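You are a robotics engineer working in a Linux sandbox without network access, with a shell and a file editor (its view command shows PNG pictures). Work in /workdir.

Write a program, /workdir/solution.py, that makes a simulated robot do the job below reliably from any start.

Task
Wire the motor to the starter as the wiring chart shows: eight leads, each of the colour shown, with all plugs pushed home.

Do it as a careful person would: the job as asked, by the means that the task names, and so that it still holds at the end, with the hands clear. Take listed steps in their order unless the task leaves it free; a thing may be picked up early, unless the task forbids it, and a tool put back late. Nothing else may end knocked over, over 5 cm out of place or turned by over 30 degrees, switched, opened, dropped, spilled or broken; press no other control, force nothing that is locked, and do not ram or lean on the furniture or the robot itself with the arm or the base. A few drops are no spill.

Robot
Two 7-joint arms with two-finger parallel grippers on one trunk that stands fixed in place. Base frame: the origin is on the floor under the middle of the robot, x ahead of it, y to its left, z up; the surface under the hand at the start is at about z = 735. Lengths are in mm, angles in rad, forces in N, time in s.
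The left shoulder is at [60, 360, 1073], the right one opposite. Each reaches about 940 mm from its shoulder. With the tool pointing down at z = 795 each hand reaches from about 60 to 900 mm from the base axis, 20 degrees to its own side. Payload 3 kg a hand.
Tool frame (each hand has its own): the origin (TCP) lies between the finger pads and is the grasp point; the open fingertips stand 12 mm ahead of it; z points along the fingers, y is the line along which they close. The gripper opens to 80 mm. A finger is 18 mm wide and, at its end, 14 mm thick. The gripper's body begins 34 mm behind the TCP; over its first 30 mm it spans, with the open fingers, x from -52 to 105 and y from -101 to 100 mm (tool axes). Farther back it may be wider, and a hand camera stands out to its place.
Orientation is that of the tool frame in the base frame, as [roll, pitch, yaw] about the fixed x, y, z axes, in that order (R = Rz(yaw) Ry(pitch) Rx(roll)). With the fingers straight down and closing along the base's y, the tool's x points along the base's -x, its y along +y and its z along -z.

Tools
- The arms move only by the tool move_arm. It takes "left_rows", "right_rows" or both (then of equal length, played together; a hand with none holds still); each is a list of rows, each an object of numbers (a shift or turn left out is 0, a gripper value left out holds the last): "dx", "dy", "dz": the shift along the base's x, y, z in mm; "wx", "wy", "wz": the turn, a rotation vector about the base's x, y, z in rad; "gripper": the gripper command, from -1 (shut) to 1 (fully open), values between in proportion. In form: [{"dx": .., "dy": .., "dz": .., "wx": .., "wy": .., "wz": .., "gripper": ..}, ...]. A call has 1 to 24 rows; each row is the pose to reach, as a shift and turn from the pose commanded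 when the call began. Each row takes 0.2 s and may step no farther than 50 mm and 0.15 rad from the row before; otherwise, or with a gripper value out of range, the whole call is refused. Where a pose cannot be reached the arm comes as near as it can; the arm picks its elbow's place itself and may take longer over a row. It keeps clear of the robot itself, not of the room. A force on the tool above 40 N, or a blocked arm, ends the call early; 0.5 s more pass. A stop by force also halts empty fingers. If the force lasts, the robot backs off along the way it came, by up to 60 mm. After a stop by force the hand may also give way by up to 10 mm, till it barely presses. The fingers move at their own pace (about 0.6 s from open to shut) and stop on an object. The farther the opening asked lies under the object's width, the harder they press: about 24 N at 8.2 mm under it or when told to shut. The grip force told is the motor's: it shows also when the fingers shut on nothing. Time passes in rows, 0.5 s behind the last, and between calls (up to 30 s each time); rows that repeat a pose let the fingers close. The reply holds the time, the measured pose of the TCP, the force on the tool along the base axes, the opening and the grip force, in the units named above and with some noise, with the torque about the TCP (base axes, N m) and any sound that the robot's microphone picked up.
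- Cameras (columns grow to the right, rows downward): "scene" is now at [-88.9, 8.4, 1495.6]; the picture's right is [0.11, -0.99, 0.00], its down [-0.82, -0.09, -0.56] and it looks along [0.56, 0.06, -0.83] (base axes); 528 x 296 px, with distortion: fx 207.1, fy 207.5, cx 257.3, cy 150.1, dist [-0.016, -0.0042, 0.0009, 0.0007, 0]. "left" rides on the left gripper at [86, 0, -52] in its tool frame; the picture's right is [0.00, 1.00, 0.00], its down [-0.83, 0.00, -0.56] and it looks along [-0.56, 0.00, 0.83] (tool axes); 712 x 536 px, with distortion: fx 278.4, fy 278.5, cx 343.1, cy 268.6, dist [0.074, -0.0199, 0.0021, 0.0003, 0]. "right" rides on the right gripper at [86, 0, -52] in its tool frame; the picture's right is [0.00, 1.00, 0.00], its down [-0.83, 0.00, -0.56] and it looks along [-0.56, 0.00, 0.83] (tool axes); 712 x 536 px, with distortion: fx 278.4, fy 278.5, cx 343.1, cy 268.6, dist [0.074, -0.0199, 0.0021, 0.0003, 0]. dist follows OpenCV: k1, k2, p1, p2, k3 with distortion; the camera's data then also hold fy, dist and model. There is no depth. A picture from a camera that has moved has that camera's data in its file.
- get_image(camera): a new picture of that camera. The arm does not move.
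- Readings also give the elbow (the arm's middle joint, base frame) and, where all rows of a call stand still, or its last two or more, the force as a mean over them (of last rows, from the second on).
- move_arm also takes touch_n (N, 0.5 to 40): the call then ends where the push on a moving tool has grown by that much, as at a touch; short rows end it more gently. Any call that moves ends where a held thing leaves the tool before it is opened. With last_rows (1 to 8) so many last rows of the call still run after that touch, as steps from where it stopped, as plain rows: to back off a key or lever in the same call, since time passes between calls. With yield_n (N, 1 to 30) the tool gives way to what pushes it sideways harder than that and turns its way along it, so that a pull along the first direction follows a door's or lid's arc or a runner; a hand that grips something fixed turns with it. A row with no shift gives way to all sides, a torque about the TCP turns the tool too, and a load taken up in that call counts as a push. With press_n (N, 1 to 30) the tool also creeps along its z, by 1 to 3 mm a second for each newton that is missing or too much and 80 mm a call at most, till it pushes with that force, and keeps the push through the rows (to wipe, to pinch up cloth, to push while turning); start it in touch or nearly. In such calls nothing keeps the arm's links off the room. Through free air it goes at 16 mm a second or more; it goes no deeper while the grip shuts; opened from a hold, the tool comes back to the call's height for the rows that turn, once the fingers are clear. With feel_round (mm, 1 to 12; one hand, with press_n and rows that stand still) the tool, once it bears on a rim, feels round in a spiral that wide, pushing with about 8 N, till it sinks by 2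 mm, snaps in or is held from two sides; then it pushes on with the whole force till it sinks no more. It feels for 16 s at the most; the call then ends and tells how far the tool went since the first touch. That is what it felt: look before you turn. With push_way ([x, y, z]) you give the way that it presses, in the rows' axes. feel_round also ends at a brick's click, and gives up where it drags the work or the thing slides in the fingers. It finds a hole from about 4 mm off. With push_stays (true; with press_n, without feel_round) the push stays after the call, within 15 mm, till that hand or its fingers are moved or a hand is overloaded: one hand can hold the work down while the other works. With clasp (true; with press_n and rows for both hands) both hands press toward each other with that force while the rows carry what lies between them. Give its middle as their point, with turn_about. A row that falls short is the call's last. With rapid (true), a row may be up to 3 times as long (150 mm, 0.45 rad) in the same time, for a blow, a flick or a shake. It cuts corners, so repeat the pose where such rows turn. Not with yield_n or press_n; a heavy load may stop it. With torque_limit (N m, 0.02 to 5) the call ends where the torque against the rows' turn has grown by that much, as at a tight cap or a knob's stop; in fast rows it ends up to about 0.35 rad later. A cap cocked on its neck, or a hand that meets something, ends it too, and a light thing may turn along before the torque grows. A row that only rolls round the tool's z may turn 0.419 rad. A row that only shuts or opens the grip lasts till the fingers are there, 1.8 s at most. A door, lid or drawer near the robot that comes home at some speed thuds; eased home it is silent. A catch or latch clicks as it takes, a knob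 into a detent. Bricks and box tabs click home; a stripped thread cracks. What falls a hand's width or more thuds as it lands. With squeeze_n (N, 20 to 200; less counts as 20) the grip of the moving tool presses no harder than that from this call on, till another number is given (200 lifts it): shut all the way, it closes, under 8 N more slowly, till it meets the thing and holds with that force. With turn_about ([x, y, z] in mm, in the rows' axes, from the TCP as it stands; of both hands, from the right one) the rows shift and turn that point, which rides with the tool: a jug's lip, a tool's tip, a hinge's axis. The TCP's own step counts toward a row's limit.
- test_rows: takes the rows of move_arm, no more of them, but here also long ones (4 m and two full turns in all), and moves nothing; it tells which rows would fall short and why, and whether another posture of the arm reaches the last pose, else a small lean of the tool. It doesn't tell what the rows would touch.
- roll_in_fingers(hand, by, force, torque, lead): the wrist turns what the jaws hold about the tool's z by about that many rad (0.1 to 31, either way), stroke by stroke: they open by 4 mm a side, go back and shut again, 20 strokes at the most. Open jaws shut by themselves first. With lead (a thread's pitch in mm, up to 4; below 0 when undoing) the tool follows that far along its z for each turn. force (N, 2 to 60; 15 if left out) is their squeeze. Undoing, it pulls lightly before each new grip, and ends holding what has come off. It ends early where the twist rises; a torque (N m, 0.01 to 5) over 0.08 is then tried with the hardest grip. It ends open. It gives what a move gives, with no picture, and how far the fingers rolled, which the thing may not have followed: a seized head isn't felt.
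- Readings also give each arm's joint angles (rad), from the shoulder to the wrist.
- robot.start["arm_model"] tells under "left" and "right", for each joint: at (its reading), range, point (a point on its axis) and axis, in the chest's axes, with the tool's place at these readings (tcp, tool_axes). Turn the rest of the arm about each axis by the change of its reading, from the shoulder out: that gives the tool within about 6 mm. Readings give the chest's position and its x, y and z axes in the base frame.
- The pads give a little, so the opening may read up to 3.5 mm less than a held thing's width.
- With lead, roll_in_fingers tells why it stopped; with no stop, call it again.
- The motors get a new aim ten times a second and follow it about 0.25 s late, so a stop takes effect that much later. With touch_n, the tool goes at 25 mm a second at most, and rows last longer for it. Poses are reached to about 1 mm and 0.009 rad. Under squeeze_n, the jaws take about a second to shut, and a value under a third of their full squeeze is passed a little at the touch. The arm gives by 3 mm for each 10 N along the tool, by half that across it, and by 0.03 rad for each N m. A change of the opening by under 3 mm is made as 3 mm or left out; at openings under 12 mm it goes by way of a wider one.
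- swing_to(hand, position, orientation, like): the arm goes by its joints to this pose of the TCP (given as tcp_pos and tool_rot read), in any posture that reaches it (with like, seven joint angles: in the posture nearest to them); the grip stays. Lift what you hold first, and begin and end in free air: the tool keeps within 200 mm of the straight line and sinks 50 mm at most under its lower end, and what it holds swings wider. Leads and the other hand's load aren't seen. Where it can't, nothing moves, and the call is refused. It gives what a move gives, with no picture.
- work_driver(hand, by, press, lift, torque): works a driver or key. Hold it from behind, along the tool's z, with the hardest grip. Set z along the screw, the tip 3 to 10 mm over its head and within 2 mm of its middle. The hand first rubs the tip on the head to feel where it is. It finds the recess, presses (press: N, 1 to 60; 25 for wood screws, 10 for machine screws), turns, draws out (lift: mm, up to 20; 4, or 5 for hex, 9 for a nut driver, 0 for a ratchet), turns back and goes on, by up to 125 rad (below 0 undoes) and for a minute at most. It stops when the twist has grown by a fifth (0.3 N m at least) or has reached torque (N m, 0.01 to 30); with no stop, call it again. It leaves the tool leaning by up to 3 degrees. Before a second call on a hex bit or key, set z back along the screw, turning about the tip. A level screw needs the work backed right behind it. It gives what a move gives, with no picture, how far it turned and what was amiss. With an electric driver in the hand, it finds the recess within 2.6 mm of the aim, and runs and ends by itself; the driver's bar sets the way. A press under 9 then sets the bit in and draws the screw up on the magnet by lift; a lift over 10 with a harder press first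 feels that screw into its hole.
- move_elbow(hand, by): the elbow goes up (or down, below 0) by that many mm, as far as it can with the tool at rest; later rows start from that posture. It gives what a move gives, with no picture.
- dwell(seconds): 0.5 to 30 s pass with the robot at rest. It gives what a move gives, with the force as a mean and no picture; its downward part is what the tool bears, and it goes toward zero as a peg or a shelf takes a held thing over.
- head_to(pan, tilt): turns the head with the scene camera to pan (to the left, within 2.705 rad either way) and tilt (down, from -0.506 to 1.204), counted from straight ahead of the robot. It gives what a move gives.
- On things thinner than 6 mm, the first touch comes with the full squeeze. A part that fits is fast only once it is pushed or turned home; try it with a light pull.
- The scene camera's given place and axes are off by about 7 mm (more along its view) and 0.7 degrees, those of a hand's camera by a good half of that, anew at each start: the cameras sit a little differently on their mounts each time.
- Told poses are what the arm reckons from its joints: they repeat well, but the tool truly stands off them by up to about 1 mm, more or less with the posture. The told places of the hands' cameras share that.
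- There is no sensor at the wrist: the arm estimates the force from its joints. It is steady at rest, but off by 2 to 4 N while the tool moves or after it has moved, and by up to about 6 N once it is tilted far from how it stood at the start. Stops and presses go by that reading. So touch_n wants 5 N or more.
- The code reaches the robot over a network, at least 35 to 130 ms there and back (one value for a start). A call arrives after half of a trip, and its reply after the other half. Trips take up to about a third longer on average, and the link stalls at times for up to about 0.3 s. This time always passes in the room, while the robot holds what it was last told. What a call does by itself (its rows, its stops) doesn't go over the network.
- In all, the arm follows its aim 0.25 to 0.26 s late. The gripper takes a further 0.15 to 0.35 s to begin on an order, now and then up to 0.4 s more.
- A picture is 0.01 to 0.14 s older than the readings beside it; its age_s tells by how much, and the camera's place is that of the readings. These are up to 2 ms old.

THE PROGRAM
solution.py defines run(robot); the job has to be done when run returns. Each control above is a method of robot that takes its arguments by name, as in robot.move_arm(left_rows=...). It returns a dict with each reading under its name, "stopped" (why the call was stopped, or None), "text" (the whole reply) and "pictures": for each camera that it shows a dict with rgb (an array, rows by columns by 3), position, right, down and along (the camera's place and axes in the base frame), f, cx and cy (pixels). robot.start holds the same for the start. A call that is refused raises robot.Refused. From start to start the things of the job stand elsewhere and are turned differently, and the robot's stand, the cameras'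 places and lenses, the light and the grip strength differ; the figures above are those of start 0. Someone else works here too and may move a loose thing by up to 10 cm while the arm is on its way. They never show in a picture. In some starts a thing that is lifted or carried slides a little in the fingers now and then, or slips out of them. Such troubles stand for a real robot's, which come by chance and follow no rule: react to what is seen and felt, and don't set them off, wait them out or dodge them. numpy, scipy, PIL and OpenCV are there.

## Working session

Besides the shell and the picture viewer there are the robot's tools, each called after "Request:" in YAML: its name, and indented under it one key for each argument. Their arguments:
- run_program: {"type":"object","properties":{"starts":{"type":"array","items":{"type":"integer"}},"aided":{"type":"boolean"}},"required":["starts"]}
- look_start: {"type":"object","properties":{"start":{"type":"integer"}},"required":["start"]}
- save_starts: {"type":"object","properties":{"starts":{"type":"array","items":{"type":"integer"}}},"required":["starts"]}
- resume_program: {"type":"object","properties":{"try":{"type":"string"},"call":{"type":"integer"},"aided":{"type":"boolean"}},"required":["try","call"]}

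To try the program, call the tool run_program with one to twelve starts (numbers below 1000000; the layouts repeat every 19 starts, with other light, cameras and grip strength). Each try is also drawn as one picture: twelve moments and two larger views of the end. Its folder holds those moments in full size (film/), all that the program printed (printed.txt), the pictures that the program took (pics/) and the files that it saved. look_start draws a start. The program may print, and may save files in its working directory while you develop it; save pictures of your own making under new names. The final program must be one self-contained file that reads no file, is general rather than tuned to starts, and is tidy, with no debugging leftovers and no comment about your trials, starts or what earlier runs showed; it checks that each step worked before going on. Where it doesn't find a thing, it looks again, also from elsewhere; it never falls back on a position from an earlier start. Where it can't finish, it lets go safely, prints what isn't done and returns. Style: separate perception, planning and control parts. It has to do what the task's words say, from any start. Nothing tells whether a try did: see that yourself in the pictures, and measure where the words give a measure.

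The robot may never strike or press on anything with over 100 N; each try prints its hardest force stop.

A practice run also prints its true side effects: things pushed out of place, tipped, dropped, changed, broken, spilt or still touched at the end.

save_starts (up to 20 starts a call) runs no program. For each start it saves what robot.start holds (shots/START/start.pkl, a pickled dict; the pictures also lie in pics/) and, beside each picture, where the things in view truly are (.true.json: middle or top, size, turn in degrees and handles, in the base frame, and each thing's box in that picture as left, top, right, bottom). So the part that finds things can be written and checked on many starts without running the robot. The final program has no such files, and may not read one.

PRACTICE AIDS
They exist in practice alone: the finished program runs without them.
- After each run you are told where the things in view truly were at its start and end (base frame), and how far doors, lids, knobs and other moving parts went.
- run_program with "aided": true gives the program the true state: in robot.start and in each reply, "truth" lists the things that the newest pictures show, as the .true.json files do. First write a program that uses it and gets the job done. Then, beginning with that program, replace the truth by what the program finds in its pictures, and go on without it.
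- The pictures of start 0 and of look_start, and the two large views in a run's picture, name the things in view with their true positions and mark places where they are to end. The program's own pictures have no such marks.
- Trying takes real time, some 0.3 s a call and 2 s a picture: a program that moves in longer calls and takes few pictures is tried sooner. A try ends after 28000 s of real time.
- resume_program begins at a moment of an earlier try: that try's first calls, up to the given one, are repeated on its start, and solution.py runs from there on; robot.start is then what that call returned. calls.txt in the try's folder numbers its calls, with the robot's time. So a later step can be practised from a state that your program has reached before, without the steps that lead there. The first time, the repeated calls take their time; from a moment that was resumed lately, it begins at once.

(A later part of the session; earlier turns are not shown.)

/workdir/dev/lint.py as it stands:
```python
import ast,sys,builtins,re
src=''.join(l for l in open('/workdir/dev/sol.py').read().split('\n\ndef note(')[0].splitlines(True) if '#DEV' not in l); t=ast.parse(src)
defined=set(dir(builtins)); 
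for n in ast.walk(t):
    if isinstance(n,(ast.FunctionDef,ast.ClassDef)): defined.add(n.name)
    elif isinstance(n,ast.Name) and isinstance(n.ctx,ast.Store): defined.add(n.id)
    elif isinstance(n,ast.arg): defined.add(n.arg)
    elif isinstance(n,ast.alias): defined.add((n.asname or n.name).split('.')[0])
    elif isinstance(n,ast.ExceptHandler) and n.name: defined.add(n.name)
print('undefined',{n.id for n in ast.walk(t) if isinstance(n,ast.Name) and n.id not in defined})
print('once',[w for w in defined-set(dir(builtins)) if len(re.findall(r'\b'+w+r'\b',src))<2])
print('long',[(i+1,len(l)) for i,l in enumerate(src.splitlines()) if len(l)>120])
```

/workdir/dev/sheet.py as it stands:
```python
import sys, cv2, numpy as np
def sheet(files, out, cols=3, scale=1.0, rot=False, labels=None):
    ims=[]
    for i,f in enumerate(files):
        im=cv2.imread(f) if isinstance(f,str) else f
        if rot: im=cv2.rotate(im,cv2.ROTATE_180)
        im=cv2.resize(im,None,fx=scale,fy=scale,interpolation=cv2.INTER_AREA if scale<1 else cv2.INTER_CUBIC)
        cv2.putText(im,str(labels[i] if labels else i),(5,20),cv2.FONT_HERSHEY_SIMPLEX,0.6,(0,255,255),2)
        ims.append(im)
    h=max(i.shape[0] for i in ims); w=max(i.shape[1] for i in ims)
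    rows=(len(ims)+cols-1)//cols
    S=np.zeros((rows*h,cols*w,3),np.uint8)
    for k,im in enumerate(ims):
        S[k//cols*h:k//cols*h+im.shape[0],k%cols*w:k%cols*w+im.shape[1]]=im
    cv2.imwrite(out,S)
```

View /tmp/end_d.png

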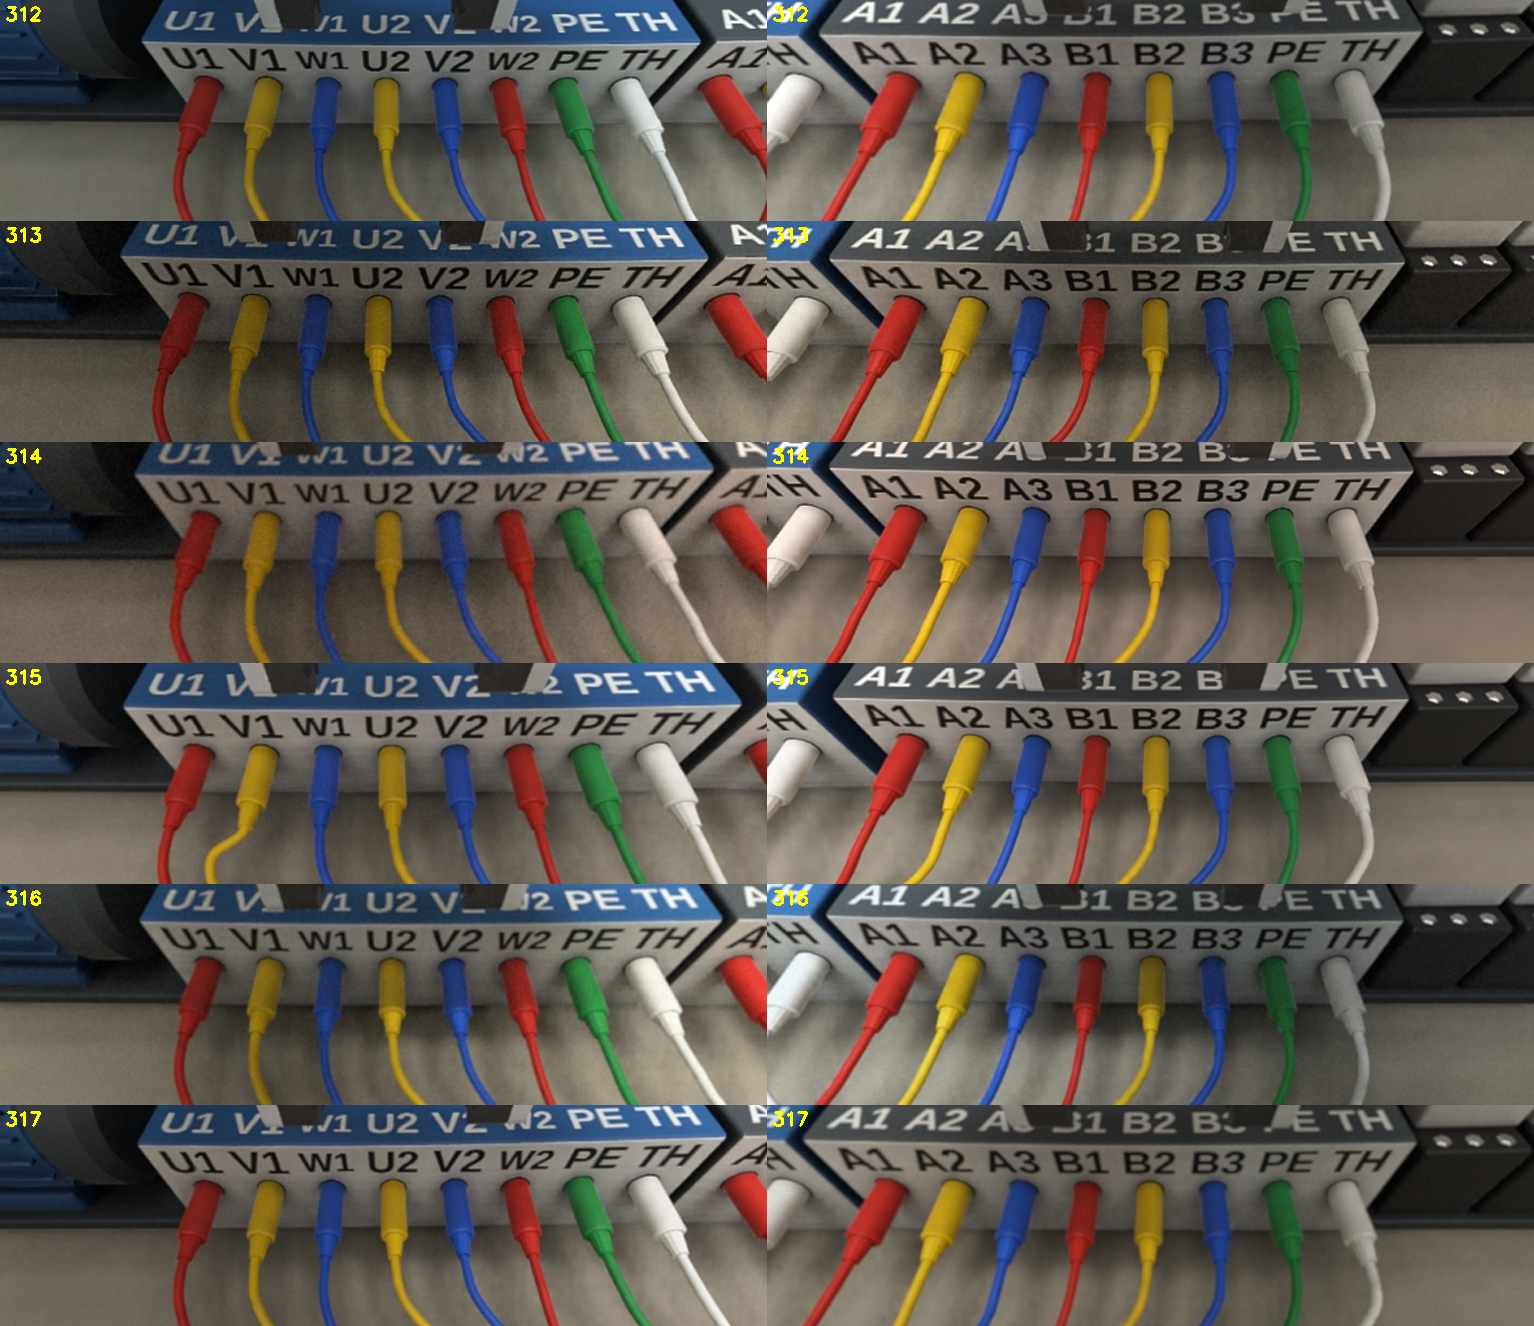

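View /tmp/end_e.png

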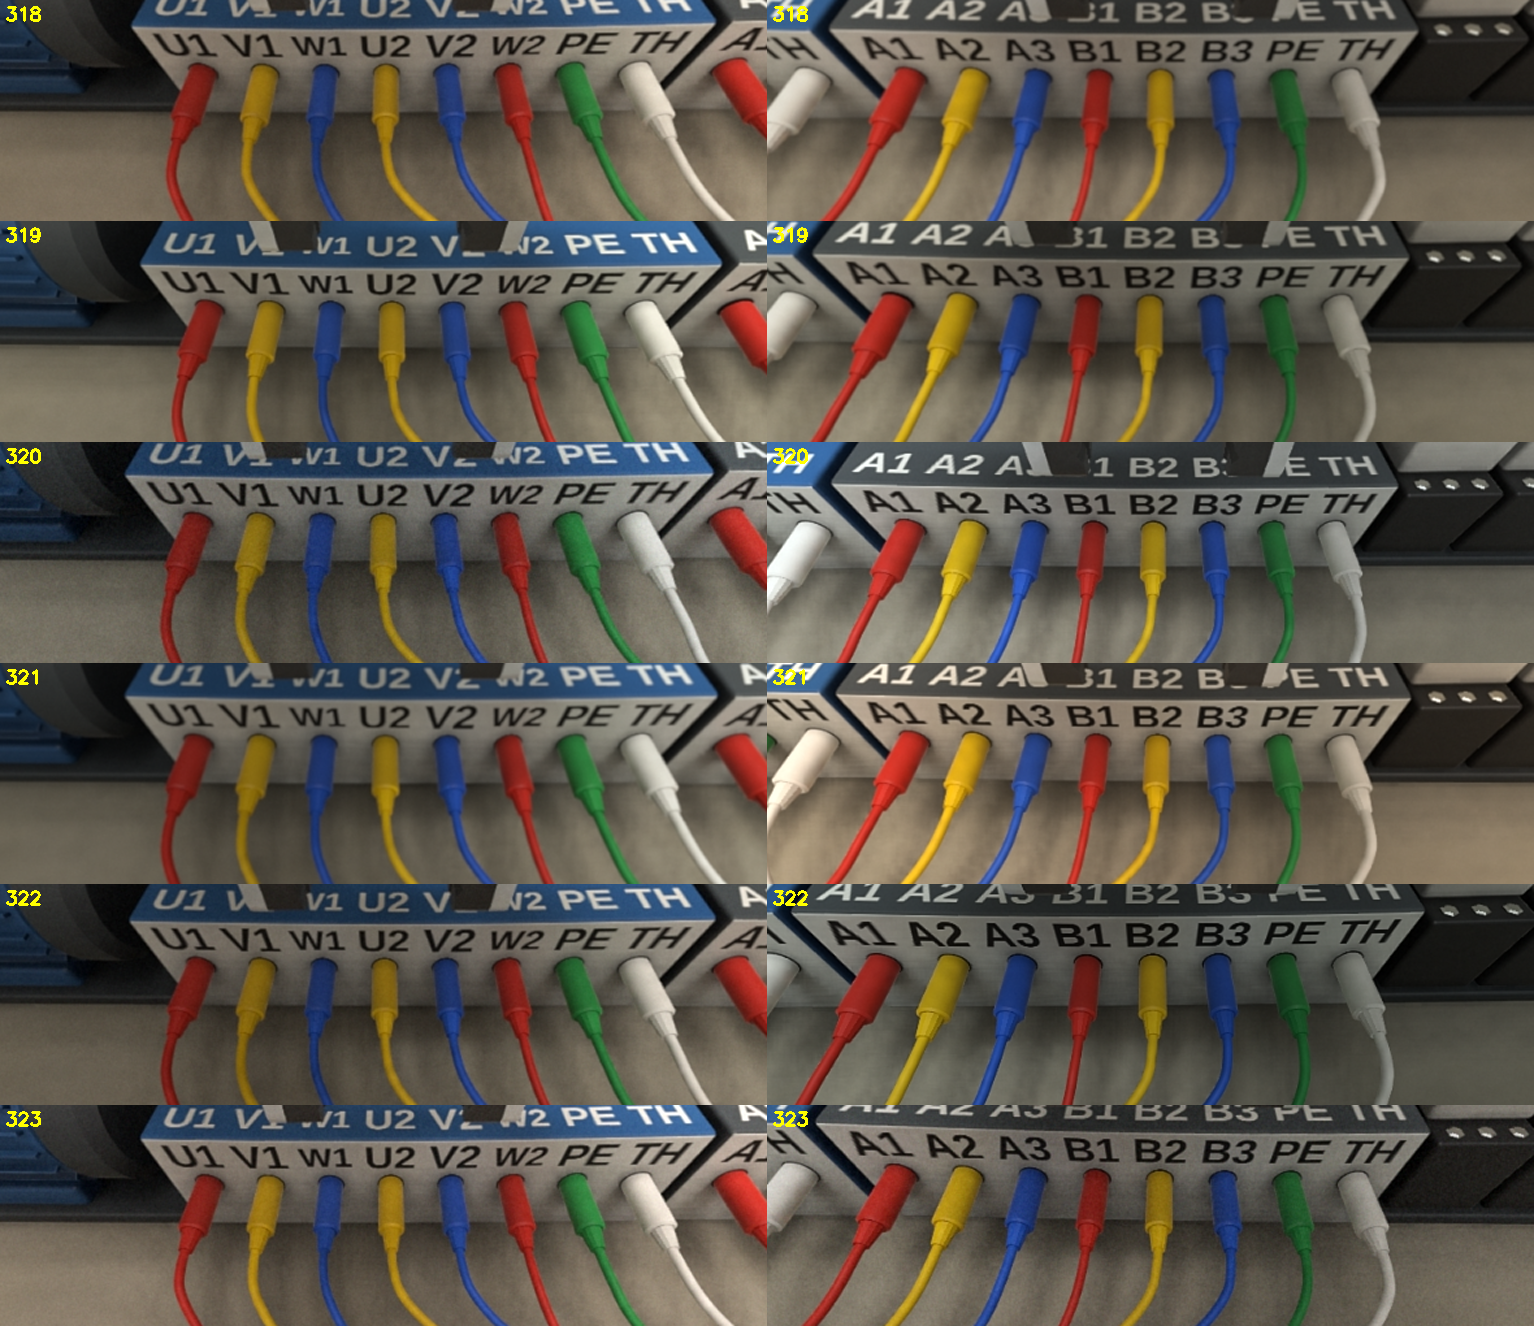

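```bash
cd /workdir && python3 - <<'EOF'
import sys,glob,os,cv2
sys.path.insert(0,'dev')
from sheet import sheet
fs=sorted(glob.glob('runs/041_start315/pics/*.png'),key=lambda f:int(os.path.basename(f).split('_')[0]))
print([os.path.basename(f) for f in fs[-30:]])
sel=[fs[-16],fs[-14],fs[-9],fs[-6]]
sheet(sel,'/tmp/s315.png',2,1.0,True,[os.path.basename(f) for f in sel])
ims=[];labs=[]
for run,r in (('040',range(300,312)),('041',range(312,324))):
    for s in r:
        ims.append(glob.glob(f'runs/{run}_start{s}/film/11_*.png')[0]);labs.append(s)
sheet(ims,'/tmp/ends.png',4,0.6,False,labs)
EOF
```

```text
['1116_right.png', '1119_left.png', '1121_right.png', '1124_left.png', '1126_right.png', '1129_left.png', '1131_right.png', '1134_left.png', '1136_right.png', '1141_left.png', '1144_left.png', '1151_left.png', '1154_left.png', '1167_left.png', '1170_left.png', '1174_left.png', '1177_left.png', '1180_left.png', '1183_left.png', '1186_left.png', '1189_left.png', '1192_left.png', '1195_left.png', '1200_right.png', '1203_right.png', '1206_right.png', '1209_right.png', '1212_right.png', '1215_right.png', '1218_right.png']
```

View /tmp/s315.png

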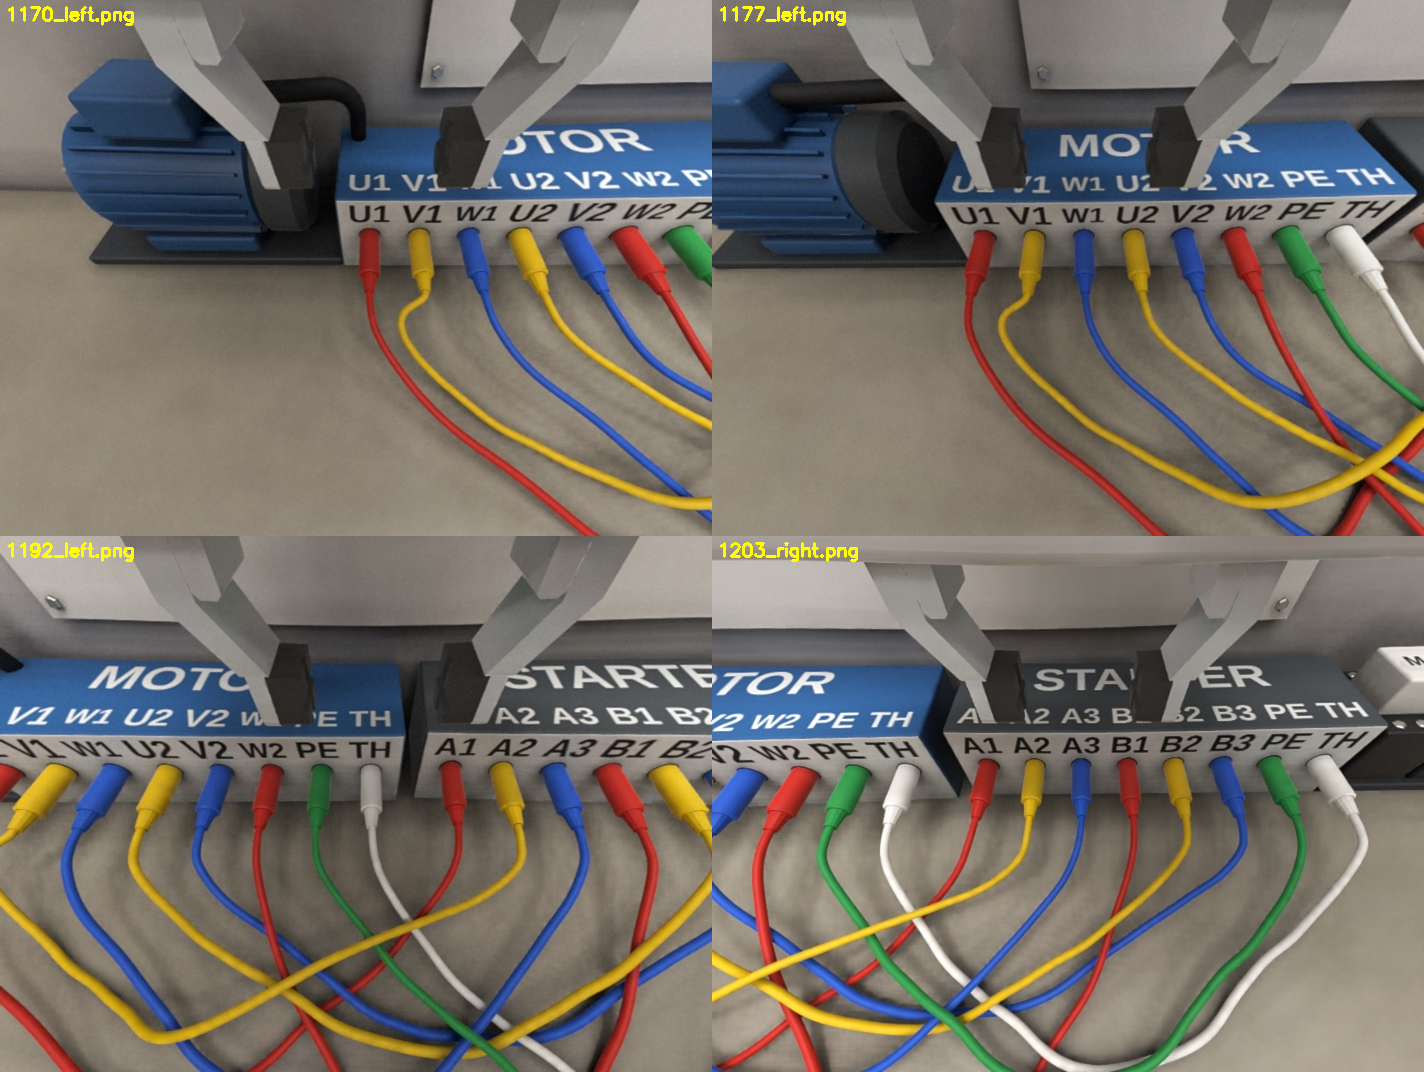

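View /tmp/ends.png

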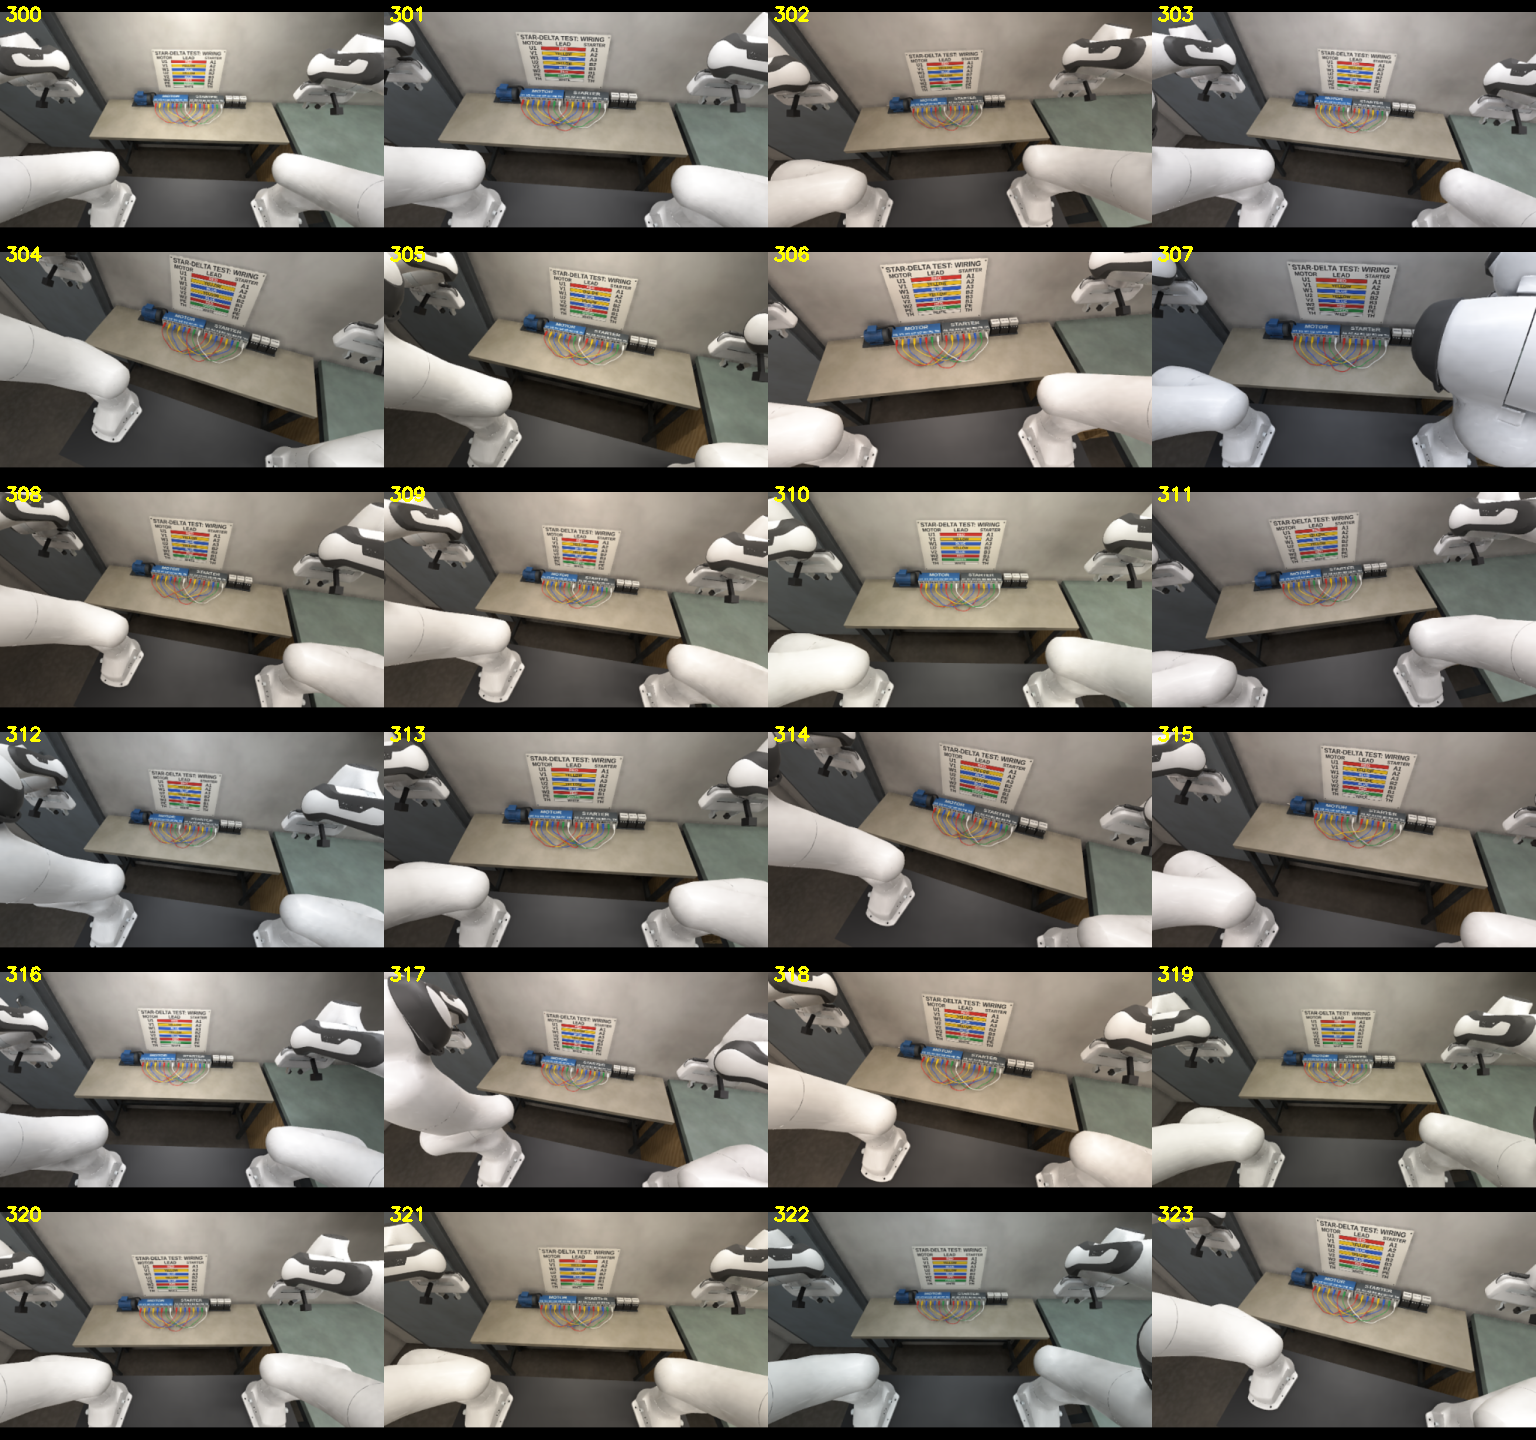

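```bash
cd /workdir && cmp solution.py runs/041_start323/solution.py && cmp solution.py runs/040_start300/solution.py && echo identical; python3 dev/lint.py; grep -n -E "truth|#DEV|note\(|open\(|imwrite|pickle" solution.py; grep -E "^(import|from)" solution.py; cat runs/04[01]_start*/printed.txt | sort | uniq -c
```

```text
identical
undefined set()
once []
long []
from contextlib import suppress
from dataclasses import dataclass, field, replace
from itertools import permutations, product
import cv2
import numpy as np
from scipy import ndimage
from scipy.optimize import least_squares, linear_sum_assignment
from scipy.spatial.transform import Rotation
     24 All eight leads are wired as the chart shows, with all plugs home.
      1 Trying again: a blue plug lies out of the hand's reach.
      2 Trying again: a green plug left the fingers.
      2 Trying again: a red plug left the fingers.
      1 Trying again: a white plug left the fingers.
      1 Trying again: something is in the fingers' way.
```

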